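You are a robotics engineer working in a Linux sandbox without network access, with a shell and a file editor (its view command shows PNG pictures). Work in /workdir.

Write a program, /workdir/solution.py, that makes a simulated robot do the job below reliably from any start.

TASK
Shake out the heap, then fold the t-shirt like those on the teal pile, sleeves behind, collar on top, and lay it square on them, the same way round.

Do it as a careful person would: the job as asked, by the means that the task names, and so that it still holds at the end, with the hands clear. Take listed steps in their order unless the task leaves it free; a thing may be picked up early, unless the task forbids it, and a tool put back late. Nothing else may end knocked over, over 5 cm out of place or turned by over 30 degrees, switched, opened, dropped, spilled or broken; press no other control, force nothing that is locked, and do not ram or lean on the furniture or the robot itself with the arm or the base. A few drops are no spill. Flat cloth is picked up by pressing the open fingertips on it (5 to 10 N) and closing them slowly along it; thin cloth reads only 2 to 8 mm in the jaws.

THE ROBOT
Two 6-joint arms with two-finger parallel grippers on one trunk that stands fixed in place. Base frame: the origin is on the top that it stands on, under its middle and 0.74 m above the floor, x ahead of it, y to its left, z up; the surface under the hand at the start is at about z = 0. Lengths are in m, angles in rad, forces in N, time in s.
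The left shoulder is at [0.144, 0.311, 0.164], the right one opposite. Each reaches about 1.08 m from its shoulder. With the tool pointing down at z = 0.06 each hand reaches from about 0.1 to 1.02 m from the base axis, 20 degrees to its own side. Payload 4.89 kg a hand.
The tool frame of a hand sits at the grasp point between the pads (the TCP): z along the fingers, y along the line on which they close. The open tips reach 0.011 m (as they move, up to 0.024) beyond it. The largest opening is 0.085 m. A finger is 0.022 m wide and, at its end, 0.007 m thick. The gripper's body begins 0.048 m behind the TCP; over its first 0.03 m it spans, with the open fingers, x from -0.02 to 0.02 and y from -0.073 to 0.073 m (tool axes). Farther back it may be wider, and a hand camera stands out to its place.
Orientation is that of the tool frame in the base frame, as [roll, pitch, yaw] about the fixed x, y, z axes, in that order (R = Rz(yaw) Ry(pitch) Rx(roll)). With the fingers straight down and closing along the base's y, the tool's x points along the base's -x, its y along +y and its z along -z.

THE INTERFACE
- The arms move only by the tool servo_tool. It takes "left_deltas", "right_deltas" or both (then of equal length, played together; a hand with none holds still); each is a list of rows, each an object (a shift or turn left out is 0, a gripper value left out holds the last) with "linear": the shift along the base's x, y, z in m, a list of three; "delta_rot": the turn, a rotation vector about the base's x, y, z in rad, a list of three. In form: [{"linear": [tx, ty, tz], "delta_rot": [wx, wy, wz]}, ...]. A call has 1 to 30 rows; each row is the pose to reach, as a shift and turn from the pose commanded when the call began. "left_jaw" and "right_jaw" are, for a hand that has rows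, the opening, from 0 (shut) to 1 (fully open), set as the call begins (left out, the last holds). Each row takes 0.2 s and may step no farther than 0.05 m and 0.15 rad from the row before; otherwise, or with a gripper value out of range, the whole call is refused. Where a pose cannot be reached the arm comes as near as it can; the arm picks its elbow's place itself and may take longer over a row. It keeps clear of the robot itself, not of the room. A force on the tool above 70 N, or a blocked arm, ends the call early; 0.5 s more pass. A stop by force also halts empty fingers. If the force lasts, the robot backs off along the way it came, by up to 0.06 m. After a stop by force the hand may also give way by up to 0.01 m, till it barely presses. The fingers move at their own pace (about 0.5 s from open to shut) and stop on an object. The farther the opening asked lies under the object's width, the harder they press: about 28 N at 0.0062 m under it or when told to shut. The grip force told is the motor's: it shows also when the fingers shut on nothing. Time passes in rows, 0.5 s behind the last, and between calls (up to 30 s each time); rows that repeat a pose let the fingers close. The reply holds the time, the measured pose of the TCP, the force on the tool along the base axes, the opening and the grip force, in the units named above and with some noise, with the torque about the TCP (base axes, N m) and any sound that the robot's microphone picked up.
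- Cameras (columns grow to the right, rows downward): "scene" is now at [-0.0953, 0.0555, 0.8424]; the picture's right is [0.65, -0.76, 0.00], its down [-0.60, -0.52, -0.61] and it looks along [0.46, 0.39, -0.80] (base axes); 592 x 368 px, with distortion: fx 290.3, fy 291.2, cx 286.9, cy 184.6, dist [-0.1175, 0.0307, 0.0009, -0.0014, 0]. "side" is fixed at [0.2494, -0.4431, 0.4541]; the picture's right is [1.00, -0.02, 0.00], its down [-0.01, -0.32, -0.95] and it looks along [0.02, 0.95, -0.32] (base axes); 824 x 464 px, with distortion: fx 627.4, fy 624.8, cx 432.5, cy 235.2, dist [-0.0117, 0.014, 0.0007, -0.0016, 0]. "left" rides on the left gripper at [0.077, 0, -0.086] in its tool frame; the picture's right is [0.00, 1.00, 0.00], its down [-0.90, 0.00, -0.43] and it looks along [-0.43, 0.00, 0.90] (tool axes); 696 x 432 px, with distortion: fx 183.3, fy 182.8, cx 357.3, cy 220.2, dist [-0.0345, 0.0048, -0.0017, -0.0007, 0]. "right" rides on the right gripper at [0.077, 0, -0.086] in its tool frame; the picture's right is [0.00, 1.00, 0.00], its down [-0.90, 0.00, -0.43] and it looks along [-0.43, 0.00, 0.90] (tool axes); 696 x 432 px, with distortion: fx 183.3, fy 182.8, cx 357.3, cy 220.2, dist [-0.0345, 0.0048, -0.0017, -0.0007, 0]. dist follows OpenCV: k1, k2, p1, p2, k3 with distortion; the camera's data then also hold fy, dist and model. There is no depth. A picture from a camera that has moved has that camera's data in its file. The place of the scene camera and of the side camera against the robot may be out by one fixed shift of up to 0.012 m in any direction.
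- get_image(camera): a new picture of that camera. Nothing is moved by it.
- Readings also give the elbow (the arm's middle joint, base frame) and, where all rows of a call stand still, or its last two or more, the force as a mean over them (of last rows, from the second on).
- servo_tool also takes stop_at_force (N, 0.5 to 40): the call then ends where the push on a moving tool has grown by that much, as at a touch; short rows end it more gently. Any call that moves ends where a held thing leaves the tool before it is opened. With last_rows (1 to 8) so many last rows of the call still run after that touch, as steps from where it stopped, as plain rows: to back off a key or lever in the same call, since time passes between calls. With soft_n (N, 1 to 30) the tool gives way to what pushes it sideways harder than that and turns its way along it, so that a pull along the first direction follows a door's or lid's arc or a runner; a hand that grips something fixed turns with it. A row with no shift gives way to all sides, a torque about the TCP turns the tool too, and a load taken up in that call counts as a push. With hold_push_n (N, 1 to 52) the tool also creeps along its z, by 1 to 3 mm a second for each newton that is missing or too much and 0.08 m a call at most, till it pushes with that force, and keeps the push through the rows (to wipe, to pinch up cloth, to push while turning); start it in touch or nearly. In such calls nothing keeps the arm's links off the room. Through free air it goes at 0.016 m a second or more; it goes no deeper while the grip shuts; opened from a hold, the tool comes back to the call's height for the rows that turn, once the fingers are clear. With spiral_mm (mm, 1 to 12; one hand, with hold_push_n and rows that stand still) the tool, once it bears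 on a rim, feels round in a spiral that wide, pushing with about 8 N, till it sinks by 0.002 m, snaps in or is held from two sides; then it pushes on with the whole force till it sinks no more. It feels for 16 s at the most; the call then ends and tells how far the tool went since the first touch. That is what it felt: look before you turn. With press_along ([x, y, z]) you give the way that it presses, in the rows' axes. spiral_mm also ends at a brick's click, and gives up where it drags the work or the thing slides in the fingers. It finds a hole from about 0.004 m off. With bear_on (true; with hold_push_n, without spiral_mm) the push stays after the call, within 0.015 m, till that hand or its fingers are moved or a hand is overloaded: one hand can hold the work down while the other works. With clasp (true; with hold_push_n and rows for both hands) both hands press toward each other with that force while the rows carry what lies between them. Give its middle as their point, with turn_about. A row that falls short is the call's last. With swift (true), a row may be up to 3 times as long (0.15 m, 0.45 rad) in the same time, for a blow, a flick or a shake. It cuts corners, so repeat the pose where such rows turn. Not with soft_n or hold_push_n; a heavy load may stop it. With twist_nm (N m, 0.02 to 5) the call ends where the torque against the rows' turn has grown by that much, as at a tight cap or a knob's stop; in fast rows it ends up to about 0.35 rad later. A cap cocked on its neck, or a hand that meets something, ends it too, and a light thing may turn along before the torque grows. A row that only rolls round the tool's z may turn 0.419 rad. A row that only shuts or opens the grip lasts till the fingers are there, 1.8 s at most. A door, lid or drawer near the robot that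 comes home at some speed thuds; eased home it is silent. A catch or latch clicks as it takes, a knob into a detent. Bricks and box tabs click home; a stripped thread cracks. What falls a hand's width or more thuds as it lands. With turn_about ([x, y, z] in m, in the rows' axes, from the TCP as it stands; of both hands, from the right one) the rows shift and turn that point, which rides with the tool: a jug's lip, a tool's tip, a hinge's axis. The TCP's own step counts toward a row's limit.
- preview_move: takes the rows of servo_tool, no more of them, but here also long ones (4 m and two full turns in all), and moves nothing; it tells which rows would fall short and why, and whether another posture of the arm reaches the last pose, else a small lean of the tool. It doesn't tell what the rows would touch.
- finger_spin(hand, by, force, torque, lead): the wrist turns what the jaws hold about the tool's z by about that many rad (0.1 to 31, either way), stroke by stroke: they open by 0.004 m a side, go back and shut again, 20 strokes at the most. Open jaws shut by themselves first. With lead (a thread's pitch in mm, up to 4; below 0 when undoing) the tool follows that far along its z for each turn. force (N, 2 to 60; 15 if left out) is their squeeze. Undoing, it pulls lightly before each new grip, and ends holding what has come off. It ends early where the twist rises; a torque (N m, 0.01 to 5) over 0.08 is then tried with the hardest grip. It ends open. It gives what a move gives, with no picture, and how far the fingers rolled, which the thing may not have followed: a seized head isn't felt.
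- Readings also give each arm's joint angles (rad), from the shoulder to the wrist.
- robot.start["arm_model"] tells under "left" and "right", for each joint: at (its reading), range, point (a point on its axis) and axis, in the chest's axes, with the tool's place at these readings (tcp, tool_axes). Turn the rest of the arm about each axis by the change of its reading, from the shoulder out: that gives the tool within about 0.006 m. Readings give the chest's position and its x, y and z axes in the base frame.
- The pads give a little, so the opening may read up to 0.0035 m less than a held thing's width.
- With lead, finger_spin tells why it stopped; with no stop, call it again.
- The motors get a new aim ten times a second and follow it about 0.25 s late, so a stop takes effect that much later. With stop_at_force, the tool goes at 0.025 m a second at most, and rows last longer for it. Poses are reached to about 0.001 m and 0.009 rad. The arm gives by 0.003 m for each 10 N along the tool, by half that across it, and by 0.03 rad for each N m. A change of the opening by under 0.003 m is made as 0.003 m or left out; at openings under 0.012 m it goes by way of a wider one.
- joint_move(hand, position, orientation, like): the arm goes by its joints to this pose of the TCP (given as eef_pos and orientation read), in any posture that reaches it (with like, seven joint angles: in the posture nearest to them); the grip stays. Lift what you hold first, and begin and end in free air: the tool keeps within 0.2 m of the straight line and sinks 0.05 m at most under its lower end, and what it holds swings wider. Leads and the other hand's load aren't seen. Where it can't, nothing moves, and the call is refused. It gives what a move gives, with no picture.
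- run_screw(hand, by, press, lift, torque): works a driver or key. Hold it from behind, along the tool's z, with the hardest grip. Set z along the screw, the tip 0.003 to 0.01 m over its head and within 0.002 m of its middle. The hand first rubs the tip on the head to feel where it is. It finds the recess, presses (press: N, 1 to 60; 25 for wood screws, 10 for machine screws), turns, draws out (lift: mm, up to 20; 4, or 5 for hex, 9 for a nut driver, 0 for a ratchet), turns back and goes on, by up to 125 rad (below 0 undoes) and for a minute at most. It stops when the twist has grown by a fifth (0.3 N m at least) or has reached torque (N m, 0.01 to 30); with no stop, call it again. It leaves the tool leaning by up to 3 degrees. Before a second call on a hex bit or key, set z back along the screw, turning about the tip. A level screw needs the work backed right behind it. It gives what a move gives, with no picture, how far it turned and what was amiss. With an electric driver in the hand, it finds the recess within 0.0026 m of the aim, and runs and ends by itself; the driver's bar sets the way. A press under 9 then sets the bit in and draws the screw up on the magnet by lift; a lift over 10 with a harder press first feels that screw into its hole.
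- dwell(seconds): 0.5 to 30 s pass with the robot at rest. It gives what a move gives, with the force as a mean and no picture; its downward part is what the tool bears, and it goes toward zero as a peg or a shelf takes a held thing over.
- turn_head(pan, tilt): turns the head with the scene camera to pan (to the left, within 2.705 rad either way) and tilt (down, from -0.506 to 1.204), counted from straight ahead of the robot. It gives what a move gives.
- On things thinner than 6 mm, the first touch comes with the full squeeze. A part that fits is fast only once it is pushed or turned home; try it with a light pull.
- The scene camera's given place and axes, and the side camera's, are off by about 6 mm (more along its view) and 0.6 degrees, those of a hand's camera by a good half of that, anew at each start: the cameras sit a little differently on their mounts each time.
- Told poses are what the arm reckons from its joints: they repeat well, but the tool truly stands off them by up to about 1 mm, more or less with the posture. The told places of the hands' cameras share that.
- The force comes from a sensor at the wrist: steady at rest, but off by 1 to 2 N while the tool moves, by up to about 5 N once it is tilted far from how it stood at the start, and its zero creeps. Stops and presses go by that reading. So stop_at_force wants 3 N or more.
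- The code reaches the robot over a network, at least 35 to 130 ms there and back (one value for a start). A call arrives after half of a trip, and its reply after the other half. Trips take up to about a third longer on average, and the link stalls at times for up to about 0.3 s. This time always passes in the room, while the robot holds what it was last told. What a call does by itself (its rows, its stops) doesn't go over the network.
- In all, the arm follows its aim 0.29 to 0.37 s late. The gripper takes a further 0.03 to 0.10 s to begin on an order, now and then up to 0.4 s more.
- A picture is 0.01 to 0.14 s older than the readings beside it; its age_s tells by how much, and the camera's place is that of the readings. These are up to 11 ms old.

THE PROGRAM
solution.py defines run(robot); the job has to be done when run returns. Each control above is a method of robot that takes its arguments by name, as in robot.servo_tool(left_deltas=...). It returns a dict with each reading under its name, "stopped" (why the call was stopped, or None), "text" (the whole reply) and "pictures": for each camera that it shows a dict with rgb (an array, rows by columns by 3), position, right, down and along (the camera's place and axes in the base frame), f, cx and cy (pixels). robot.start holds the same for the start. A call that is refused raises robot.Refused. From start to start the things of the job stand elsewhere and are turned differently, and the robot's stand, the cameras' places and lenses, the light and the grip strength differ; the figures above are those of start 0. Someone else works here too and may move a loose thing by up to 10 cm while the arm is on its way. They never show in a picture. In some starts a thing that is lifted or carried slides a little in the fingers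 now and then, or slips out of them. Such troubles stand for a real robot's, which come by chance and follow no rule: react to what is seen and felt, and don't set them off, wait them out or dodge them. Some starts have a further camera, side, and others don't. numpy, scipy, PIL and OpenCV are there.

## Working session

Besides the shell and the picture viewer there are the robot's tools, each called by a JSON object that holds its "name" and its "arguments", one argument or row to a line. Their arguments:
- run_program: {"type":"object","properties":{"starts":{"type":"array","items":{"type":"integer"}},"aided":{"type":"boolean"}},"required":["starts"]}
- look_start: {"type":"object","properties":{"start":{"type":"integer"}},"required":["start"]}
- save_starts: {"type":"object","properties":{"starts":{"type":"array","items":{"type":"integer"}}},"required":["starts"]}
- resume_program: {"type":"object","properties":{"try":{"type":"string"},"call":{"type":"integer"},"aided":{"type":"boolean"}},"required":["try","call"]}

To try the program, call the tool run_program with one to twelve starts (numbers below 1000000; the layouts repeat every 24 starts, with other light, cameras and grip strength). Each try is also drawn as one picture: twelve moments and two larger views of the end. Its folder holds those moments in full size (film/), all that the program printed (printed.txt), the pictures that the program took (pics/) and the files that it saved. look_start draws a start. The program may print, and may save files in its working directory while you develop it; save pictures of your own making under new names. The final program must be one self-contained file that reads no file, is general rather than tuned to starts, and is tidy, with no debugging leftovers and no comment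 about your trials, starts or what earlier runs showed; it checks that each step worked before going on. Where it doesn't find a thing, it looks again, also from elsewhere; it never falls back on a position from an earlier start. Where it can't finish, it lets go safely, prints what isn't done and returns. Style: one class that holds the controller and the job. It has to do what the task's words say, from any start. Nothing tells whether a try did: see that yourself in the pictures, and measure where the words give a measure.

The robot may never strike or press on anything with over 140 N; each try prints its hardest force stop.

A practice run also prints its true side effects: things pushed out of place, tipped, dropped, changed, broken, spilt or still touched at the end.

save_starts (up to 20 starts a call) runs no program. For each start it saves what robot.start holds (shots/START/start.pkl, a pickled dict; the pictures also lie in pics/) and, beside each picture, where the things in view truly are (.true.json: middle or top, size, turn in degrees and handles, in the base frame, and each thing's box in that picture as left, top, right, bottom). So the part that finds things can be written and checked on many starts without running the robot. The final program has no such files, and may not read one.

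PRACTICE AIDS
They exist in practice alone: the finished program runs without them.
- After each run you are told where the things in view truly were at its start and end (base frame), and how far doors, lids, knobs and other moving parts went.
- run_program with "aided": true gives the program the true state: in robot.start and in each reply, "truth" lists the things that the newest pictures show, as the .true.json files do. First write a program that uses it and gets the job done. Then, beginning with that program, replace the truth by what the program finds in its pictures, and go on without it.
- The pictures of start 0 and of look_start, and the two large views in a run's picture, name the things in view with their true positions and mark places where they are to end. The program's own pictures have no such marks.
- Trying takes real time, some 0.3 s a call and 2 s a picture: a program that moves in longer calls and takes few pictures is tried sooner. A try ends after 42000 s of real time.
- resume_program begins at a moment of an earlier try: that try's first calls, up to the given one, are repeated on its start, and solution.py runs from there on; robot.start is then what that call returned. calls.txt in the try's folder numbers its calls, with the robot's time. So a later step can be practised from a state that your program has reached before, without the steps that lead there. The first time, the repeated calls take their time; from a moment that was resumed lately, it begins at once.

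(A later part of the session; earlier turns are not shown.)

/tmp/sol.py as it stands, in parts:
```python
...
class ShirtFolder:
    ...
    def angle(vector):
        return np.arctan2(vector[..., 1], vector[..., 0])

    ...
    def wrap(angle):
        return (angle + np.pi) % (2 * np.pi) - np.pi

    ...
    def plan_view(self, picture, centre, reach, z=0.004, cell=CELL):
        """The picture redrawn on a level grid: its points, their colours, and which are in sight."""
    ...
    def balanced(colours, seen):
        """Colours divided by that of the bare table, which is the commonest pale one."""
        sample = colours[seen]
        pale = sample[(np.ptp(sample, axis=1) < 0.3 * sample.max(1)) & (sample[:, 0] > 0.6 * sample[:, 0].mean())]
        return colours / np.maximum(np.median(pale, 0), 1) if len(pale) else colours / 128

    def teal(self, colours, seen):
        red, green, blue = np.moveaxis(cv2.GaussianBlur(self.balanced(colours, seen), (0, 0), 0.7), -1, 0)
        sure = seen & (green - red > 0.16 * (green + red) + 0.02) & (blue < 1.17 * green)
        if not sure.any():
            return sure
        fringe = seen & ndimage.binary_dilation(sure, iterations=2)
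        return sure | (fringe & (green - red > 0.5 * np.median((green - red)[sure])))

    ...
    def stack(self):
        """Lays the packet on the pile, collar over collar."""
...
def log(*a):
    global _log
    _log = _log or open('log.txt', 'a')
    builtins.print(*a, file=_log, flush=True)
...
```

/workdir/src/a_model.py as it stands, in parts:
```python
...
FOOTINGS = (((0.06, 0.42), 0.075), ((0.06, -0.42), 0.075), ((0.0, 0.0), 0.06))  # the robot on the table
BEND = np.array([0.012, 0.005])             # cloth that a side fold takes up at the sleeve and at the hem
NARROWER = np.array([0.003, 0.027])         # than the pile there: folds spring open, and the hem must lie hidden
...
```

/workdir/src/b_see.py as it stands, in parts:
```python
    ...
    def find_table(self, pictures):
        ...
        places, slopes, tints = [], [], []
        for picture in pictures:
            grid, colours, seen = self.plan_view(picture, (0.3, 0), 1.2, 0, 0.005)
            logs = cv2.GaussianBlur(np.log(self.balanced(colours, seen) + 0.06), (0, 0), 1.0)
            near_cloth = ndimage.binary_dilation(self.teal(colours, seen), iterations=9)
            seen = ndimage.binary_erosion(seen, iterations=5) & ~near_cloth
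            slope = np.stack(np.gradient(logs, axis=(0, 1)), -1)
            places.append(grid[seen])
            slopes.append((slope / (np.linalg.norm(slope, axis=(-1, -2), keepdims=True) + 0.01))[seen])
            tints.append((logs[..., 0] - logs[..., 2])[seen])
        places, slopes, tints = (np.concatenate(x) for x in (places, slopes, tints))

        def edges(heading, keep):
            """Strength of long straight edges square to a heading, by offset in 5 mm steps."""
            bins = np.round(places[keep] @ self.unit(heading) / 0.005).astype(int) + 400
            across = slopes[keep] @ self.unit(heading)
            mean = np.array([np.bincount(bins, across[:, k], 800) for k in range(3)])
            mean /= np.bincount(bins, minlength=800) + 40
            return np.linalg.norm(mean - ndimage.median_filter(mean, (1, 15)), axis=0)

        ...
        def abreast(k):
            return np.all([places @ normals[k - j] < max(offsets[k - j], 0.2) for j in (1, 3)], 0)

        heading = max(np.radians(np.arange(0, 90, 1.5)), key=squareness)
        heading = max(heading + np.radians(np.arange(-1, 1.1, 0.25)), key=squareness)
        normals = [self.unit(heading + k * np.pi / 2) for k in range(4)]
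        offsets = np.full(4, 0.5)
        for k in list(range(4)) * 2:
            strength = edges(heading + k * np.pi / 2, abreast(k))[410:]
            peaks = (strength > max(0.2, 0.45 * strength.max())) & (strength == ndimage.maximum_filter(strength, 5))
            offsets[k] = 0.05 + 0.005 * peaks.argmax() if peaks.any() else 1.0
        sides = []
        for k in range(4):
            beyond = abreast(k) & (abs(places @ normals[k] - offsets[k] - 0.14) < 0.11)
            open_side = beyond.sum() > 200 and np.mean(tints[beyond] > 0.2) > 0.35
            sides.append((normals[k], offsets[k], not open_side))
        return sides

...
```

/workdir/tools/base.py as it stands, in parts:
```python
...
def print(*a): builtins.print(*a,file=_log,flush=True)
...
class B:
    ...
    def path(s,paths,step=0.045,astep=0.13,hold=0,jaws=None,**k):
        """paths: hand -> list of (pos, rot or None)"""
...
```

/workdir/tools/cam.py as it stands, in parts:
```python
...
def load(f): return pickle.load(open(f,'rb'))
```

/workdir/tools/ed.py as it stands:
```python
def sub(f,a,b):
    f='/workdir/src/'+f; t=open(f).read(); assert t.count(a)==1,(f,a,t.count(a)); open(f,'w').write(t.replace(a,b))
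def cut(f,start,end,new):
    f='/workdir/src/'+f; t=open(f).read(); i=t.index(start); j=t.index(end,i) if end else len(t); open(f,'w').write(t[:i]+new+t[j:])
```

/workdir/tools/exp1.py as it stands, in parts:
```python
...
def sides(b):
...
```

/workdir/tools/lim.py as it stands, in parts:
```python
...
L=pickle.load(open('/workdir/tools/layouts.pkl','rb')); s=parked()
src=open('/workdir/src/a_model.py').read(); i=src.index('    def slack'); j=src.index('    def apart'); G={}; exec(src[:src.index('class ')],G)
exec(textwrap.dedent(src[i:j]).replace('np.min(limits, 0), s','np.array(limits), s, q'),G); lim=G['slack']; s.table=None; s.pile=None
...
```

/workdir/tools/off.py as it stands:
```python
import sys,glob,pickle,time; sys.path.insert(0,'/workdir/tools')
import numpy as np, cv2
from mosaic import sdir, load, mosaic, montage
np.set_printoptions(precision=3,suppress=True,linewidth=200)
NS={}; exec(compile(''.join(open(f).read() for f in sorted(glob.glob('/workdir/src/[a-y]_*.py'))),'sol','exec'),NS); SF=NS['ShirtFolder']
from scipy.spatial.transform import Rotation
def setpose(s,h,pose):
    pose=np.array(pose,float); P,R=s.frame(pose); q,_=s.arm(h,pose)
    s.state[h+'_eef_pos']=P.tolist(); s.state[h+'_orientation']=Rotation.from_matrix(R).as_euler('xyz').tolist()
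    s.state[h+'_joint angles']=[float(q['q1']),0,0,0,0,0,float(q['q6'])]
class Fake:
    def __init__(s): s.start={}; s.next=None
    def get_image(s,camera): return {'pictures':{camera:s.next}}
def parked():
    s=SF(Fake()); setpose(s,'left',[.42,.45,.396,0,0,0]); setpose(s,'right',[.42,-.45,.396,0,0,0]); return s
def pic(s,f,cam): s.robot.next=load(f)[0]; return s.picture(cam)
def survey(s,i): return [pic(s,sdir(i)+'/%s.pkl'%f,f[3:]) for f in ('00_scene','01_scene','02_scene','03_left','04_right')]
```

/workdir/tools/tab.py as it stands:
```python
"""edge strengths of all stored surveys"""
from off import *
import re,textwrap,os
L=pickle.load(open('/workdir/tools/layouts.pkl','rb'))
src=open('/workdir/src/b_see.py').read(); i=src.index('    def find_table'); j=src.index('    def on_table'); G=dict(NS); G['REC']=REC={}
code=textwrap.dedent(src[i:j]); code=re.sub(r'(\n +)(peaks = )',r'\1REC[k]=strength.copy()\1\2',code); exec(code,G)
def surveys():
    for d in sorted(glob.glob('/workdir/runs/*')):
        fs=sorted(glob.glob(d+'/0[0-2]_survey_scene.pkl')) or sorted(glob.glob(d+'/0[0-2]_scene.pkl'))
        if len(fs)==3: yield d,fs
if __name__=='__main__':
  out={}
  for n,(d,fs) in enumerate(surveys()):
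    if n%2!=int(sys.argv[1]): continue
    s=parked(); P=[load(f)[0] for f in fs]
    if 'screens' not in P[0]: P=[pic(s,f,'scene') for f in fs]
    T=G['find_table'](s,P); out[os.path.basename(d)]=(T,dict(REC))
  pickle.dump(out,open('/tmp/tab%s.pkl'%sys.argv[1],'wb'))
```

View /workdir/view/a.png

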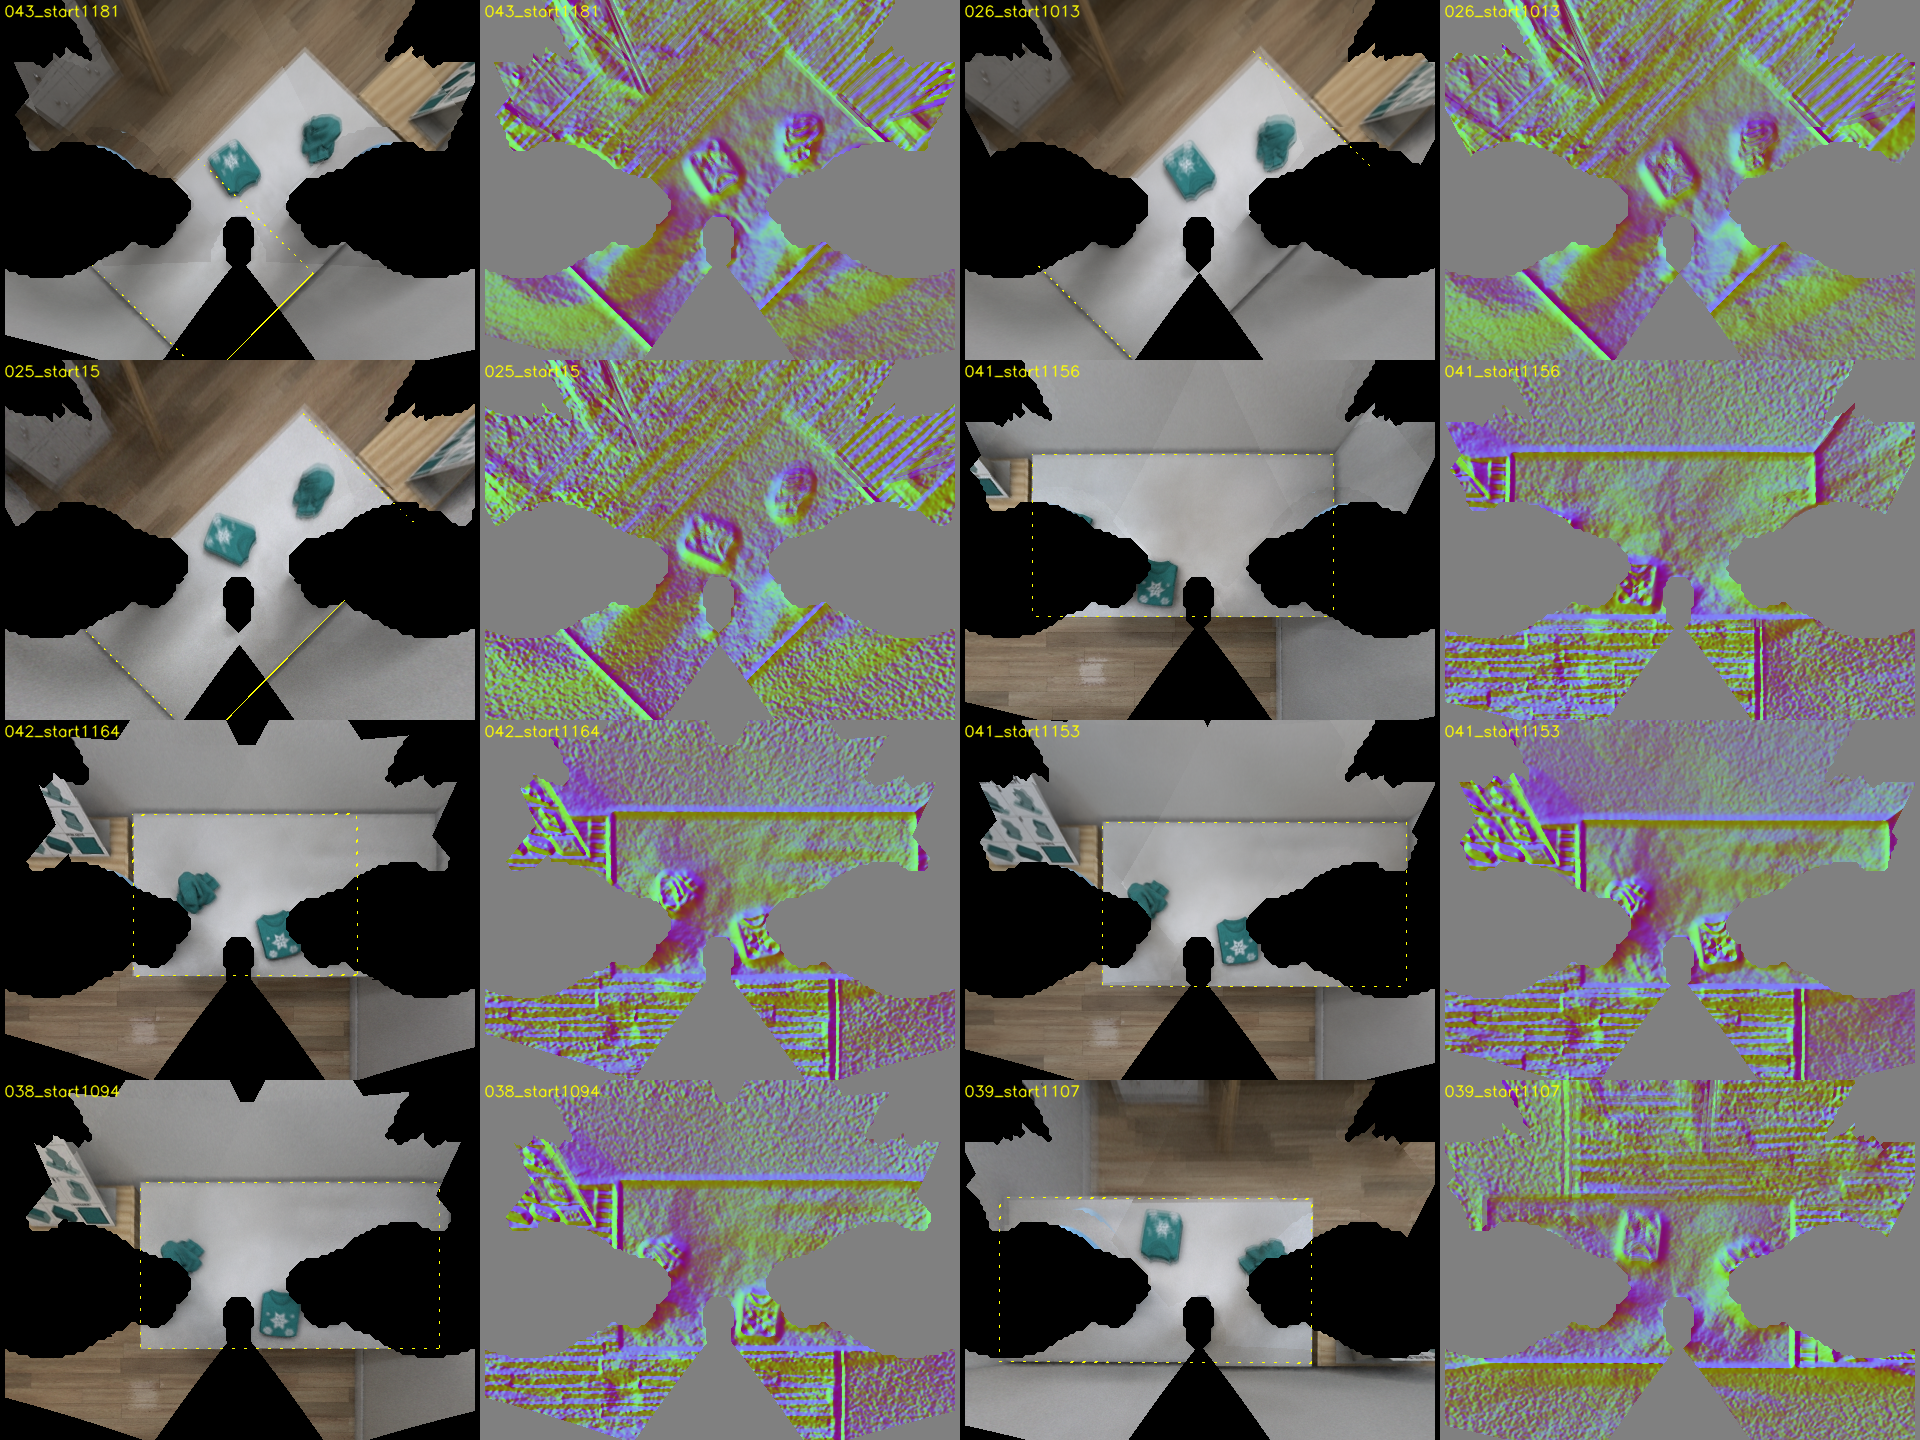

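```bash
cd /workdir && cat > tools/tab4.py <<'E'
from tab import *
rows=[]
for d,fs in list(surveys())[-75:]:
    s=parked(); P=[load(f)[0] for f in fs]; l=int(d.split('start')[1])%24; s.table=L[l]['table']; A=[]
    for p in P:
        g,c,seen=s.plan_view(p,L[l]['pile']['centre'],0.2,0.035,0.004); t=s.teal(c,seen); A.append((t,seen,g))
    def rot(a,b):
        both=a[1]&b[1]; 
        if (a[0]&both).sum()<300: return np.nan
        return float(s.wrap(s.angle(a[2][a[0]&both].mean(0))-s.angle(a[2][b[0]&both].mean(0))))
    print(os.path.basename(d),l,[p.get('age_s') for p in P],np.array([rot(A[0],A[1]),rot(A[2],A[1])]))
E
tools/py tools/tab4.py; head -12 runs/043_start1181/calls.txt | cut -c1-150
```

```text
034_start1071 15 [0.038, 0.029, 0.02] [ 0.026 -0.037]
034_start1075 19 [0.029, 0.032, 0.021] [-0.016  0.012]
034_start1076 20 [0.019, 0.035, 0.024] [ 0.002 -0.015]
038_start1081 1 [0.088, 0.095, 0.102] [0.019 0.033]
038_start1082 2 [0.027, 0.035, 0.032] [-0.002  0.022]
038_start1084 4 [0.017, 0.046, 0.042] [0.015 0.002]
038_start1085 5 [0.042, 0.036, 0.027] [ 0.011 -0.   ]
038_start1087 7 [0.051, 0.035, 0.042] [-0.006 -0.006]
038_start1089 9 [0.036, 0.046, 0.032] [0.01  0.003]
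038_start1091 11 [0.019, 0.029, 0.039] [0.01  0.016]
038_start1092 12 [0.045, 0.022, 0.032] [-0.023  0.027]
038_start1093 13 [0.037, 0.049, 0.018] [-0.01   0.005]
038_start1094 14 [0.035, 0.035, 0.035] [  nan 0.014]
038_start1095 15 [0.033, 0.037, 0.041] [ 0.031 -0.03 ]
038_start1102 22 [0.027, 0.023, 0.033] [-0.006  0.004]
039_start1104 0 [0.05, 0.022, 0.024] [   nan -0.014]
039_start1107 3 [0.036, 0.031, 0.02] [0.012 0.013]
039_start1110 6 [0.038, 0.027, 0.027] [-0.025  0.026]
039_start1112 8 [0.027, 0.022, 0.017] [ 0.014 -0.029]
039_start1113 9 [0.087, 0.069, 0.084] [-0.034  0.036]
039_start1114 10 [0.055, 0.053, 0.042] [ 0.014 -0.024]
039_start1117 13 [0.106, 0.111, 0.115] [-0.014  0.016]
039_start1120 16 [0.111, 0.097, 0.104] [ 0.019 -0.028]
039_start1121 17 [0.028, 0.02, 0.035] [-0.001  0.006]
039_start1122 18 [0.042, 0.029, 0.039] [ 0.008 -0.002]
039_start1125 21 [0.02, 0.017, 0.027] [-0.029  0.015]
039_start1127 23 [0.038, 0.033, 0.025] [0.005 0.01 ]
040_start1128 0 [0.078, 0.076, 0.084] [-0.014  0.017]
040_start1131 3 [0.11, 0.127, 0.121] [ 0.018 -0.016]
040_start1133 5 [0.021, 0.045, 0.035] [ 0.    -0.008]
040_start1134 6 [0.042, 0.039, 0.045] [-0.01  -0.019]
040_start1136 8 [0.029, 0.034, 0.028] [-0.002 -0.023]
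040_start1137 9 [0.031, 0.042, 0.04] [-0.01   0.006]
040_start1138 10 [0.098, 0.076, 0.087] [ 0.003 -0.073]
040_start1141 13 [0.095, 0.088, 0.114] [0.012 0.002]
040_start1144 16 [0.126, 0.118, 0.11] [-0.005  0.003]
040_start1145 17 [0.053, 0.055, 0.047] [-0.008  0.003]
040_start1146 18 [0.083, 0.065, 0.091] [ 0.004 -0.   ]
040_start1151 23 [0.072, 0.087, 0.095] [-0.001  0.008]
041_start1152 0 [0.032, 0.043, 0.054] [   nan -0.004]
041_start1153 1 [0.101, 0.088, 0.108] [ 0.006 -0.022]
041_start1155 3 [0.027, 0.019, 0.043] [-0.013  0.004]
041_start1156 4 [0.015, 0.018, 0.021] [-0.011 -0.001]
041_start1158 6 [0.044, 0.017, 0.03] [ 0.015 -0.024]
041_start1160 8 [0.024, 0.039, 0.03] [-0.015 -0.003]
041_start1161 9 [0.043, 0.04, 0.049] [-0.018  0.021]
041_start1162 10 [0.028, 0.019, 0.021] [ 0.012 -0.021]
041_start1166 14 [0.033, 0.019, 0.028] [ 0.02  -0.038]
041_start1169 17 [0.105, 0.09, 0.085] [ 0.021 -0.022]
041_start1171 19 [0.039, 0.033, 0.051] [   nan -0.009]
041_start1172 20 [0.116, 0.109, 0.112] [0.007 0.012]
042_start1154 2 [0.043, 0.046, 0.04] [0.002 0.023]
042_start1157 5 [0.126, 0.114, 0.112] [-0.027  0.026]
042_start1159 7 [0.025, 0.051, 0.034] [   nan -0.008]
042_start1163 11 [0.02, 0.034, 0.015] [-0.037  0.034]
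042_start1164 12 [0.026, 0.034, 0.042] [ 0.008 -0.037]
042_start1165 13 [0.029, 0.021, 0.054] [ 0.    -0.009]
042_start1167 15 [0.019, 0.044, 0.036] [ 0.007 -0.022]
042_start1168 16 [0.032, 0.027, 0.045] [-0.004  0.017]
042_start1170 18 [0.03, 0.026, 0.032] [-0.015 -0.023]
042_start1173 21 [0.115, 0.097, 0.089] [ 0.001 -0.007]
042_start1174 22 [0.094, 0.073, 0.079] [-0.024  0.025]
042_start1175 23 [0.074, 0.096, 0.085] [-0.011 -0.005]
043_start1179 3 [0.032, 0.021, 0.022] [-0.005  0.024]
043_start1181 5 [0.038, 0.032, 0.015] [-0.012  0.027]
043_start1182 6 [0.028, 0.022, 0.036] [ 0.003 -0.006]
043_start1183 7 [0.098, 0.117, 0.125] [ 0.032 -0.051]
043_start1185 9 [0.046, 0.027, 0.04] [ 0.014 -0.006]
043_start1189 13 [0.036, 0.043, 0.039] [ 0.009 -0.019]
043_start1190 14 [0.034, 0.018, 0.035] [ 0.005 -0.028]
043_start1191 15 [0.021, 0.047, 0.036] [-0.035  0.027]
043_start1192 16 [0.017, 0.036, 0.022] [-0.01  -0.001]
043_start1195 19 [0.039, 0.048, 0.048] [-0.008 -0.002]
043_start1197 21 [0.032, 0.025, 0.039] [-0.014  0.01 ]
043_start1199 23 [0.099, 0.095, 0.101] [-0.03   0.017]
1 2.0 s servo_tool
2 3.4 s turn_head
3 3.5 s get_image
4 5.1 s turn_head
5 5.2 s get_image
6 6.9 s turn_head
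7 7.0 s get_image
8 8.7 s turn_head
9 9.5 s get_image
10 9.6 s get_image
11 11.9 s servo_tool
12 13.3 s servo_tool
```

```bash
cd /workdir && cat > tools/tab5.py <<'E'
"""per-picture sums for the true sides"""
from tab import *
nd=NS['ndimage']; R={**pickle.load(open('/tmp/tab0.pkl','rb')),**pickle.load(open('/tmp/tab1.pkl','rb'))}; out={}
truth={}
for l in range(24):
    TT=[T for d,(T,S) in R.items() if int(d.split('start')[1])%24==l]; sides=[]
    for n,o,w in L[l]['table']:
        m=[max(T,key=lambda x:x[0]@n) for T in TT]; nn=np.median([x[0] for x in m],0); sides.append((nn/np.linalg.norm(nn),np.median([x[1] for x in m if abs(x[1]-o)<0.08]+[o]),w))
    truth[l]=sides
pickle.dump(truth,open('/workdir/tools/truetables.pkl','wb'))
for n,(d,fs) in enumerate(surveys()):
    if n%2!=int(sys.argv[1]): continue
    s=parked(); P=[load(f)[0] for f in fs]; l=int(d.split('start')[1])%24; T=truth[l]
    if 'screens' not in P[0]: P=[pic(s,f,'scene') for f in fs]
    A=np.zeros((4,3,3,4,800),'f4')
    for j,p in enumerate(P):
        g,c,seen=s.plan_view(p,(0.3,0),1.2,0,0.005); logs=cv2.GaussianBlur(np.log(s.balanced(c,seen)+0.06),(0,0),1.0)
        seen=nd.binary_erosion(seen,iterations=5)&~nd.binary_dilation(s.teal(c,seen),iterations=9); slope=np.stack(np.gradient(logs,axis=(0,1)),-1)[seen]; pl=g[seen]
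        for e,eps in enumerate((0.01,0.02,0.04)):
          sl=slope/(np.linalg.norm(slope,axis=(-1,-2),keepdims=True)+eps)
          for k in range(4):
            keep=np.all([pl@T[k-i][0]<max(T[k-i][1],0.2) for i in (1,3)],0); b=np.round(pl[keep]@T[k][0]/0.005).astype(int)+400; a=sl[keep]@T[k][0]
            A[k,e,j]=[np.bincount(b,a[:,i],800) for i in range(3)]+[np.bincount(b,minlength=800)]
    out[os.path.basename(d)]=A
pickle.dump(out,open('/tmp/tabs%s.pkl'%sys.argv[1],'wb'))
E
export OMP_NUM_THREADS=1 OPENBLAS_NUM_THREADS=1; (tools/py tools/tab5.py 0 & tools/py tools/tab5.py 1; wait)
cat > tools/tab6.py <<'E'
from off import *
nd=NS['ndimage']; R={**pickle.load(open('/tmp/tabs0.pkl','rb')),**pickle.load(open('/tmp/tabs1.pkl','rb'))}; truth=pickle.load(open('/workdir/tools/truetables.pkl','rb')); x=(np.arange(800)-400)*0.005
R={k:v for k,v in R.items() if k!='005_start21'}
def hp(m,w): return np.linalg.norm(m-nd.median_filter(m,(1,)*(m.ndim-1)+(w,)),axis=-2)
def pooled(A,e=0,c=40,w=15): a=A[e].sum(0); return hp(a[:3]/(a[3]+c),w)
def each(A,e=0,c=15,w=15,d=7):
    a=A[e]; st=hp(a[:,:3]/(a[:,3:]+c),w); N=a[:,3]; return nd.maximum_filter1d(st*N/(N.sum(0)+20),d,axis=1).sum(0)
V={'pooled':pooled}
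for e in (0,1,2):
  for w in (15,25,41): V['pooled e%d w%d'%(e,w)]=lambda A,e=e,w=w:pooled(A,e,60,w)
  for w in (11,15,21): V['each e%d w%d'%(e,w)]=lambda A,e=e,w=w:each(A,e,20,w)
for name,f in V.items():
    tr=[];fa=[]
    for d,A in R.items():
        for k,(n,o,w) in enumerate(truth[int(d.split('start')[1])%24]):
            st=f(A[k]); least=max(np.array([(0.06,0.42),(0.06,-0.42),(0,0),(0.3,0)])@n)+0.04
            if o<0.94: tr.append((st[abs(x-o)<0.03].max(),d[4:],round(o,2)))
            i=st*((x>least)&(x<o-0.075)); fa.append((i.max(),d[4:],round(x[i.argmax()],2)))
    tr.sort(); fa.sort(reverse=True); g=lambda r:' '.join('%.3f(%s %.2f)'%t for t in r[:3])
    print('%-14s ratio %.2f'%(name,tr[0][0]/fa[0][0]),g(tr),'|',g(fa))
E
tools/py tools/tab6.py
```

```text
pooled         ratio 0.27 0.084(start1013 0.44) 0.231(start15 0.88) 0.236(start15 0.88) | 0.315(start1008 0.04) 0.292(start1128 0.04) 0.278(start6 0.04)
pooled e0 w15  ratio 0.28 0.082(start1013 0.44) 0.214(start15 0.88) 0.219(start15 0.88) | 0.294(start1008 0.04) 0.272(start1128 0.04) 0.260(start14 0.04)
pooled e0 w25  ratio 0.50 0.160(start1013 0.44) 0.302(start15 0.88) 0.308(start15 0.88) | 0.320(start1081 0.04) 0.318(start1008 0.04) 0.308(start1171 0.04)
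pooled e0 w41  ratio 1.01 0.365(start1084 0.67) 0.371(start15 0.88) 0.376(start15 0.88) | 0.362(start15 0.30) 0.353(start1013 0.30) 0.349(start1133 0.30)
each e0 w11    ratio 0.35 0.097(start4 0.67) 0.107(start4 0.67) 0.108(start4 0.67) | 0.277(start10 0.58) 0.272(start10 0.58) 0.270(start10 0.58)
each e0 w15    ratio 0.85 0.222(start1156 0.67) 0.224(start4 0.67) 0.243(start1012 0.67) | 0.262(start10 0.58) 0.262(start10 0.58) 0.256(start10 0.58)
each e0 w21    ratio 1.04 0.312(start1084 0.67) 0.324(start4 0.67) 0.324(start1156 0.67) | 0.299(start19 0.04) 0.291(start1081 0.04) 0.284(start1008 0.04)
pooled e1 w15  ratio 0.44 0.098(start1013 0.44) 0.208(start15 0.88) 0.216(start15 0.88) | 0.222(start1008 0.04) 0.219(start1171 0.04) 0.205(start6 0.04)
pooled e1 w25  ratio 0.67 0.183(start1013 0.44) 0.299(start15 0.88) 0.305(start15 0.88) | 0.272(start1081 0.04) 0.267(start1171 0.04) 0.256(start19 0.05)
pooled e1 w41  ratio 1.17 0.354(start1084 0.67) 0.357(start15 0.88) 0.360(start1060 0.67) | 0.301(start1081 0.04) 0.282(start1171 0.04) 0.277(start19 0.04)
each e1 w11    ratio 0.60 0.144(start4 0.67) 0.149(start4 0.67) 0.149(start4 0.67) | 0.241(start10 0.58) 0.236(start10 0.58) 0.236(start10 0.58)
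each e1 w15    ratio 1.03 0.241(start1156 0.67) 0.251(start4 0.67) 0.262(start1012 0.67) | 0.233(start10 0.58) 0.232(start10 0.58) 0.230(start10 0.58)
each e1 w21    ratio 1.25 0.314(start1084 0.67) 0.318(start1156 0.67) 0.334(start4 0.67) | 0.251(start19 0.04) 0.240(start1081 0.04) 0.234(start1094 0.04)
pooled e2 w15  ratio 0.55 0.108(start1013 0.44) 0.195(start15 0.88) 0.197(start1107 0.59) | 0.195(start1171 0.04) 0.180(start1081 0.04) 0.179(start19 0.04)
pooled e2 w25  ratio 0.90 0.199(start1013 0.44) 0.289(start15 0.88) 0.295(start15 0.88) | 0.221(start1171 0.04) 0.220(start1081 0.04) 0.207(start19 0.04)
pooled e2 w41  ratio 1.25 0.302(start1156 0.67) 0.323(start15 0.88) 0.324(start1084 0.67) | 0.241(start1081 0.04) 0.230(start1171 0.04) 0.229(start19 0.04)
each e2 w11    ratio 0.93 0.180(start4 0.67) 0.183(start4 0.67) 0.183(start4 0.67) | 0.194(start10 0.58) 0.192(start11 0.56) 0.191(start10 0.58)
each e2 w15    ratio 1.25 0.239(start1156 0.67) 0.257(start1084 0.67) 0.261(start4 0.67) | 0.191(start10 0.58) 0.187(start10 0.58) 0.186(start10 0.58)
each e2 w21    ratio 1.48 0.288(start1156 0.67) 0.297(start1084 0.67) 0.312(start4 0.67) | 0.195(start19 0.04) 0.192(start1081 0.04) 0.190(start1171 0.04)
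```

```bash
cd /workdir && sed -i 's/(0.01,0.02,0.04)/(0.03,0.05,0.1)/' tools/tab5.py && export OMP_NUM_THREADS=1 OPENBLAS_NUM_THREADS=1; (tools/py tools/tab5.py 0 & tools/py tools/tab5.py 1; wait); sed -i 's/(0,0),(0.3,0)/(-0.04,0),(0.3,0)/; s/(15,25,41)/(31,41,61)/; s/(11,15,21)/(21,31,41)/' tools/tab6.py; tools/py tools/tab6.py
```

```text
pooled         ratio 0.65 0.110(start1013 0.44) 0.218(start15 0.88) 0.222(start1056 0.68) | 0.169(start2 0.58) 0.166(start2 0.58) 0.166(start2 0.58)
pooled e0 w31  ratio 1.35 0.290(start1013 0.44) 0.319(start15 0.88) 0.320(start1156 0.67) | 0.215(start1013 0.30) 0.201(start15 0.30) 0.197(start1133 0.30)
pooled e0 w41  ratio 1.46 0.328(start1156 0.67) 0.337(start15 0.88) 0.339(start1084 0.67) | 0.225(start15 0.30) 0.223(start1133 0.30) 0.215(start1013 0.30)
pooled e0 w61  ratio 1.52 0.339(start1156 0.67) 0.339(start15 0.88) 0.341(start1084 0.67) | 0.223(start1133 0.30) 0.217(start15 0.30) 0.215(start1013 0.30)
each e0 w21    ratio 1.52 0.304(start1156 0.67) 0.307(start1084 0.67) 0.325(start4 0.67) | 0.200(start10 0.58) 0.197(start10 0.58) 0.192(start10 0.58)
each e0 w31    ratio 1.67 0.323(start1084 0.67) 0.331(start1156 0.67) 0.339(start4 0.67) | 0.194(start15 0.30) 0.192(start1013 0.30) 0.191(start1133 0.30)
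each e0 w41    ratio 1.48 0.335(start1156 0.67) 0.335(start1084 0.67) 0.342(start4 0.67) | 0.227(start1133 0.30) 0.211(start15 0.30) 0.204(start1167 0.30)
pooled e1 w31  ratio 1.83 0.284(start1156 0.67) 0.286(start1013 0.44) 0.303(start15 0.88) | 0.156(start1013 0.30) 0.146(start15 0.30) 0.143(start1133 0.30)
pooled e1 w41  ratio 1.72 0.284(start1156 0.67) 0.309(start1084 0.67) 0.310(start15 0.88) | 0.165(start1133 0.30) 0.163(start15 0.30) 0.156(start1013 0.30)
pooled e1 w61  ratio 1.77 0.292(start1156 0.67) 0.311(start1084 0.67) 0.317(start15 0.88) | 0.165(start1133 0.30) 0.157(start15 0.30) 0.156(start1013 0.30)
each e1 w21    ratio 1.67 0.273(start1156 0.67) 0.285(start1084 0.67) 0.299(start4 0.67) | 0.163(start10 0.58) 0.162(start10 0.58) 0.158(start10 0.58)
each e1 w31    ratio 1.84 0.291(start1156 0.67) 0.295(start1084 0.67) 0.308(start4 0.67) | 0.159(start1107 0.93) 0.146(start10 0.58) 0.145(start10 0.58)
each e1 w41    ratio 1.77 0.293(start1156 0.67) 0.303(start1084 0.67) 0.311(start4 0.67) | 0.166(start1133 0.30) 0.164(start1107 0.93) 0.152(start15 0.30)
pooled e2 w31  ratio 2.44 0.225(start1156 0.67) 0.228(start1163 0.73) 0.245(start1084 0.67) | 0.092(start1013 0.30) 0.087(start15 0.30) 0.085(start1133 0.30)
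pooled e2 w41  ratio 2.24 0.225(start1156 0.67) 0.232(start1163 0.73) 0.247(start1012 0.67) | 0.101(start1133 0.30) 0.097(start15 0.30) 0.092(start1013 0.30)
pooled e2 w61  ratio 2.28 0.230(start1156 0.67) 0.241(start1163 0.73) 0.247(start1012 0.67) | 0.101(start1133 0.30) 0.093(start15 0.30) 0.092(start1013 0.30)
each e2 w21    ratio 1.94 0.222(start1156 0.67) 0.233(start1084 0.67) 0.248(start4 0.67) | 0.114(start10 0.58) 0.113(start10 0.58) 0.112(start10 0.58)
each e2 w31    ratio 2.02 0.231(start1156 0.67) 0.237(start1084 0.67) 0.258(start4 0.67) | 0.114(start1107 0.93) 0.103(start10 0.58) 0.103(start10 0.58)
each e2 w41    ratio 1.97 0.230(start1156 0.67) 0.242(start1084 0.67) 0.259(start4 0.67) | 0.117(start1107 0.93) 0.102(start10 0.55) 0.100(start11 0.54)
```

```bash
cd /workdir && sed -i 's/(0.03,0.05,0.1)/(0.15,0.25,0.5)/' tools/tab5.py && export OMP_NUM_THREADS=1 OPENBLAS_NUM_THREADS=1; (tools/py tools/tab5.py 0 & tools/py tools/tab5.py 1; wait); sed -i 's/(31,41,61)/(27,31,41)/; s/(21,31,41)/(31,)/' tools/tab6.py; tools/py tools/tab6.py
```

```text
pooled         ratio 1.08 0.084(start1013 0.44) 0.095(start1056 0.68) 0.106(start1107 0.59) | 0.078(start2 0.58) 0.078(start2 0.58) 0.078(start2 0.58)
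pooled e0 w27  ratio 2.71 0.168(start1163 0.73) 0.186(start1156 0.67) 0.199(start1012 0.67) | 0.062(start1013 0.30) 0.060(start1145 0.54) 0.058(start1068 0.55)
pooled e0 w31  ratio 2.82 0.186(start1156 0.67) 0.186(start1163 0.73) 0.200(start1013 0.62) | 0.066(start1013 0.30) 0.062(start15 0.30) 0.061(start1133 0.30)
pooled e0 w41  ratio 2.55 0.186(start1156 0.67) 0.188(start1163 0.73) 0.201(start1012 0.67) | 0.073(start1133 0.30) 0.069(start15 0.30) 0.066(start1013 0.30)
each e0 w31    ratio 2.13 0.191(start1156 0.67) 0.197(start1084 0.67) 0.216(start1012 0.67) | 0.090(start1107 0.93) 0.084(start11 0.54) 0.083(start10 0.55)
pooled e1 w27  ratio 2.65 0.116(start1163 0.73) 0.137(start1156 0.67) 0.138(start1013 0.62) | 0.044(start1068 0.55) 0.043(start1145 0.54) 0.041(start17 0.56)
pooled e1 w31  ratio 3.10 0.136(start1163 0.73) 0.137(start1156 0.67) 0.138(start1013 0.62) | 0.044(start1068 0.55) 0.044(start1145 0.54) 0.042(start17 0.56)
pooled e1 w41  ratio 2.92 0.137(start1156 0.67) 0.138(start1163 0.73) 0.142(start1013 0.62) | 0.047(start1133 0.30) 0.046(start1145 0.54) 0.045(start17 0.56)
each e1 w31    ratio 2.25 0.142(start1156 0.67) 0.147(start1084 0.67) 0.161(start1012 0.67) | 0.063(start1107 0.93) 0.063(start11 0.54) 0.061(start11 0.54)
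pooled e2 w27  ratio 2.64 0.071(start1163 0.73) 0.078(start1013 0.62) 0.082(start1156 0.67) | 0.027(start1068 0.55) 0.026(start17 0.56) 0.026(start17 0.56)
pooled e2 w31  ratio 2.84 0.078(start1013 0.62) 0.082(start1156 0.67) 0.083(start1163 0.73) | 0.027(start1068 0.55) 0.026(start17 0.56) 0.026(start17 0.56)
pooled e2 w41  ratio 2.90 0.080(start1013 0.62) 0.082(start1156 0.67) 0.084(start1163 0.73) | 0.028(start17 0.56) 0.027(start1068 0.55) 0.027(start17 0.56)
each e2 w31    ratio 2.20 0.086(start1156 0.67) 0.090(start1084 0.67) 0.098(start1012 0.67) | 0.039(start11 0.54) 0.038(start11 0.54) 0.037(start1145 0.54)
```

```bash
cd /workdir && cp /tmp/tab0.pkl /tmp/old0.pkl && cp /tmp/tab1.pkl /tmp/old1.pkl && cat > tools/e1.py <<'E'
from ed import *
sub('b_see.py','keepdims=True) + 0.01))[seen])','keepdims=True) + 0.2))[seen])')
sub('b_see.py','minlength=800) + 40','minlength=800) + 60')
sub('b_see.py','(1, 15)), axis=0)','(1, 31)), axis=0)')
cut('b_see.py','''            strength = edges(heading + k * np.pi / 2, abreast(k))[410:]''','''        sides = []''','''            strength, steps = edges(heading + k * np.pi / 2, abreast(k)), 0.005 * np.arange(-400, 400)
            peaks = (strength > 0.09) & (strength == ndimage.maximum_filter(strength, 5)) & (steps > max(ON_TABLE @ normals[k]))
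            offsets[k] = steps[peaks.argmax()] if peaks.any() else 1.0
''')
sub('a_model.py','''BEND = np''','''ON_TABLE = np.array([(0.06, 0.45), (0.06, -0.45), (-0.08, 0), (0.3, 0)])  # points that lie within its edges
BEND = np''')
E
tools/py tools/e1.py; export OMP_NUM_THREADS=1 OPENBLAS_NUM_THREADS=1; (tools/py tools/tab.py 0 & tools/py tools/tab.py 1; wait)
cat > tools/tab7.py <<'E'
from off import *
truth=pickle.load(open('/workdir/tools/truetables.pkl','rb'))
for name in ('old','tab'):
  R={**pickle.load(open('/tmp/%s0.pkl'%name,'rb')),**pickle.load(open('/tmp/%s1.pkl'%name,'rb'))}; E={}
  for d,(T,S) in sorted(R.items()):
    l=int(d.split('start')[1])%24
    for n,o,w in T:
        tn,to,tw=max(truth[l],key=lambda x:x[0]@n); a=n[0]*tn[1]-n[1]*tn[0]
        if abs(o-to)<0.1: E.setdefault((tw,to>0.94),[]).append((o-to,a))
        if name=='tab' and (abs(o-to)>0.025+0.04*(to>0.94) or w!=tw or abs(a)>0.03): print('OFF',d,l,n,round(o,3),round(to,3),w,tw,'%.3f'%a)
  for k,v in E.items(): v=np.array(v); print(name,'wall,far',k,len(v),v.mean(0),v.std(0),v.min(0),v.max(0))
E
tools/py tools/tab7.py
```

```text
old wall,far (False, np.False_) 383 [-0.     0.001] [0.008 0.007] [-0.025 -0.022] [0.06  0.026]
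old wall,far (True, np.False_) 216 [0.    0.001] [0.008 0.007] [-0.025 -0.022] [0.04  0.026]
old wall,far (True, np.True_) 157 [0.002 0.   ] [0.016 0.007] [-0.045 -0.022] [0.055 0.026]
OFF 021_start10 10 [-1.  0.] 0.46 0.08 False False 0.004
OFF 026_start1013 5 [-0.713  0.701] 0.66 0.62 True True -0.004
OFF 026_start1025 17 [-1.  0.] 0.15 0.08 False False -0.011
OFF 027_start1034 2 [-1.    -0.004] 0.15 0.085 False False -0.013
OFF 034_start1067 11 [1.    0.009] 0.705 0.73 True True -0.009
OFF 034_start1075 19 [1. 0.] 0.695 0.668 True True 0.000
OFF 034_start1076 20 [-1.  0.] 0.235 0.085 False False 0.013
OFF 040_start1138 10 [-1.     0.017] 0.195 0.08 False False 0.022
OFF 042_start1163 11 [ 1.    -0.004] 0.705 0.73 True True 0.004
OFF 042_start1164 12 [0. 1.] 0.53 0.555 False False 0.004
tab wall,far (False, np.False_) 381 [0.    0.001] [0.009 0.008] [-0.025 -0.022] [0.07  0.026]
tab wall,far (True, np.True_) 167 [-0.     0.001] [0.019 0.008] [-0.045 -0.022] [0.06  0.026]
tab wall,far (True, np.False_) 217 [0.001 0.001] [0.009 0.008] [-0.025 -0.022] [0.04  0.026]
```

```bash
cd /workdir && sed -i 's/(-0.08, 0), (0.3, 0)/(-0.04, 0), (0.3, 0)/' src/a_model.py; export OMP_NUM_THREADS=1 OPENBLAS_NUM_THREADS=1; (tools/py tools/tab.py 0 & tools/py tools/tab.py 1; wait); tools/py tools/tab7.py; cat > tools/tab8.py <<'E'
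from off import *
truth=pickle.load(open('/workdir/tools/truetables.pkl','rb')); R={**pickle.load(open('/tmp/tab0.pkl','rb')),**pickle.load(open('/tmp/tab1.pkl','rb'))}; x=0.005*np.arange(-400,400); tr=[];fa=[]
for d,(T,S) in R.items():
    for k,(n,o,w) in enumerate(T):
        st=S[k]; i=st*((x>max(NS['ON_TABLE']@n))&(x<o-0.035)); fa.append((round(float(i.max()),3),d,round(float(x[i.argmax()]),3),round(float(o),3)))
        if o<0.94: tr.append((round(float(st[abs(x-o)<0.03].max()),3),d,round(float(o),3)))
print(sorted(tr)[:8]); print(sorted(fa)[::-1][:12])
for l in range(24): print(l,[(n.round(2).tolist(),round(float(o),2),w) for n,o,w in truth[l]])
E
tools/py tools/tab8.py; tools/py tools/fin.py 043
```

```text
old wall,far (False, np.False_) 383 [-0.     0.001] [0.008 0.007] [-0.025 -0.022] [0.06  0.026]
old wall,far (True, np.False_) 216 [0.    0.001] [0.008 0.007] [-0.025 -0.022] [0.04  0.026]
old wall,far (True, np.True_) 157 [0.002 0.   ] [0.016 0.007] [-0.045 -0.022] [0.055 0.026]
OFF 006_start4 4 [-1.  0.] 0.045 0.095 False False 0.002
OFF 022_start4 4 [-1.  0.] 0.045 0.095 False False 0.002
OFF 023_start4 4 [-1.  0.] 0.045 0.095 False False 0.002
OFF 024_start4 4 [-1.  0.] 0.045 0.095 False False 0.002
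OFF 026_start1013 5 [-0.713  0.701] 0.66 0.62 True True -0.004
OFF 034_start1067 11 [1.    0.009] 0.705 0.73 True True -0.009
OFF 034_start1075 19 [1. 0.] 0.695 0.668 True True 0.000
OFF 041_start1171 19 [-1.  0.] 0.045 0.145 False False -0.000
OFF 042_start1163 11 [ 1.    -0.004] 0.705 0.73 True True 0.004
OFF 042_start1164 12 [0. 1.] 0.53 0.555 False False 0.004
tab wall,far (False, np.False_) 383 [-0.001  0.001] [0.009 0.008] [-0.05  -0.022] [0.025 0.026]
tab wall,far (True, np.True_) 167 [-0.     0.001] [0.019 0.008] [-0.045 -0.022] [0.06  0.026]
tab wall,far (True, np.False_) 217 [0.001 0.001] [0.009 0.008] [-0.025 -0.022] [0.04  0.026]
[(0.094, '041_start1171', 0.045), (0.102, '022_start4', 0.045), (0.102, '023_start4', 0.045), (0.102, '024_start4', 0.045), (0.105, '006_start4', 0.045), (0.144, '042_start1163', 0.705), (0.156, '041_start1156', 0.67), (0.165, '038_start1084', 0.685)]
[(0.09, '039_start1107', 0.96, 1.0), (0.086, '038_start1081', 0.04, 0.155), (0.077, '007_start19', 0.05, 0.15), (0.075, '027_start1042', 0.04, 0.095), (0.074, '038_start1084', 0.04, 0.085), (0.068, '042_start1154', 0.04, 0.1), (0.068, '034_start1071', 0.34, 0.38), (0.067, '038_start1094', 0.045, 0.145), (0.065, '025_start6', 0.04, 0.145), (0.063, '038_start1095', 0.34, 0.385), (0.063, '034_start1060', 0.04, 0.085), (0.063, '027_start1049', 0.04, 0.1)]
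0 [([1.0, 0.0], 0.68, True), ([-0.0, 1.0], 0.49, False), ([-1.0, -0.0], 0.14, False), ([0.0, -1.0], 1.02, True)]
1 [([1.0, 0.0], 0.69, True), ([-0.0, 1.0], 0.5, False), ([-1.0, -0.0], 0.14, False), ([0.0, -1.0], 1.03, True)]
2 [([0.01, 1.0], 0.54, False), ([-1.0, 0.01], 0.09, False), ([-0.01, -1.0], 0.98, True), ([1.0, -0.01], 0.73, True)]
3 [([1.0, 0.01], 0.59, False), ([-0.01, 1.0], 1.01, True), ([-1.0, -0.01], 0.23, True), ([0.01, -1.0], 0.55, False)]
4 [([1.0, 0.0], 0.72, True), ([-0.0, 1.0], 0.84, False), ([-1.0, -0.0], 0.1, False), ([0.0, -1.0], 0.67, True)]
5 [([0.7, 0.71], 0.43, False), ([-0.71, 0.7], 0.62, True), ([-0.7, -0.71], 0.38, True), ([0.71, -0.7], 0.88, False)]
6 [([1.0, 0.0], 0.68, True), ([0.0, 1.0], 0.49, False), ([-1.0, 0.0], 0.14, False), ([-0.0, -1.0], 1.0, True)]
7 [([1.0, -0.0], 0.63, True), ([0.0, 1.0], 0.54, False), ([-1.0, 0.0], 0.19, False), ([-0.0, -1.0], 1.0, True)]
8 [([1.0, 0.0], 0.67, True), ([-0.0, 1.0], 0.49, False), ([-1.0, -0.0], 0.14, False), ([0.0, -1.0], 1.02, True)]
9 [([1.0, 0.0], 0.59, False), ([-0.0, 1.0], 1.0, True), ([-1.0, -0.0], 0.23, True), ([0.0, -1.0], 0.54, False)]
10 [([1.0, 0.0], 0.74, True), ([-0.0, 1.0], 0.55, False), ([-1.0, -0.0], 0.08, False), ([0.0, -1.0], 1.0, True)]
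11 [([1.0, 0.0], 0.73, True), ([0.0, 1.0], 0.55, False), ([-1.0, 0.0], 0.09, False), ([-0.0, -1.0], 0.97, True)]
12 [([1.0, 0.0], 0.74, True), ([-0.0, 1.0], 0.56, False), ([-1.0, -0.0], 0.09, False), ([0.0, -1.0], 1.01, True)]
13 [([1.0, 0.0], 0.59, False), ([0.0, 1.0], 0.97, True), ([-1.0, 0.0], 0.22, True), ([-0.0, -1.0], 0.54, False)]
14 [([1.0, -0.01], 0.68, True), ([0.01, 1.0], 0.48, False), ([-1.0, 0.01], 0.14, False), ([-0.01, -1.0], 1.0, True)]
15 [([0.7, 0.71], 0.45, False), ([-0.71, 0.7], 0.64, True), ([-0.7, -0.71], 0.38, True), ([0.71, -0.7], 0.89, False)]
16 [([1.0, 0.0], 0.59, False), ([-0.0, 1.0], 0.96, True), ([-1.0, -0.0], 0.22, True), ([0.0, -1.0], 0.54, False)]
17 [([0.01, 1.0], 0.54, False), ([-1.0, 0.01], 0.08, False), ([-0.01, -1.0], 0.98, True), ([1.0, -0.01], 0.74, True)]
18 [([1.0, 0.0], 0.68, True), ([-0.0, 1.0], 0.49, False), ([-1.0, -0.0], 0.14, False), ([0.0, -1.0], 1.03, True)]
19 [([1.0, 0.0], 0.67, True), ([0.0, 1.0], 0.49, False), ([-1.0, 0.0], 0.15, False), ([-0.0, -1.0], 1.02, True)]
20 [([1.0, 0.01], 0.73, True), ([-0.01, 1.0], 0.55, False), ([-1.0, -0.01], 0.09, False), ([0.01, -1.0], 0.97, True)]
21 [([1.0, 0.01], 0.6, False), ([-0.01, 1.0], 1.0, True), ([-1.0, -0.01], 0.23, True), ([0.01, -1.0], 0.49, False)]
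22 [([1.0, 0.0], 0.61, False), ([-0.0, 1.0], 1.0, True), ([-1.0, -0.0], 0.23, True), ([0.0, -1.0], 0.5, False)]
23 [([1.0, 0.0], 0.6, False), ([-0.0, 1.0], 0.98, True), ([-1.0, -0.0], 0.23, True), ([0.0, -1.0], 0.55, False)]
1179 top 4 bot 7 L -4 R 9 cam h 0.38 off 0.00
1182 top 2 bot 2 L -5 R 7 cam h 0.38 off 0.00
1183 top 4 bot -3 L 3 R -3 cam h 0.37 off 0.00
1185 top 7 bot -0 L 6 R 14 cam h 0.38 off 0.00
1189 top 7 bot 1 L 2 R 8 cam h 0.38 off 0.00
1190 top 10 bot 6 L 5 R 6 cam h 0.39 off 0.00
1191 top 10 bot 1 L -3 R 2 cam h 0.38 off 0.00
1192 top 4 bot 2 L -5 R 13 cam h 0.38 off 0.00
1195 top 2 bot 4 L -5 R 4 cam h 0.38 off 0.00
1197 top -6 bot 7 L -1 R 0 cam h 0.38 off 0.00
1199 top 8 bot -4 L -0 R 7 cam h 0.38 off 0.00
```

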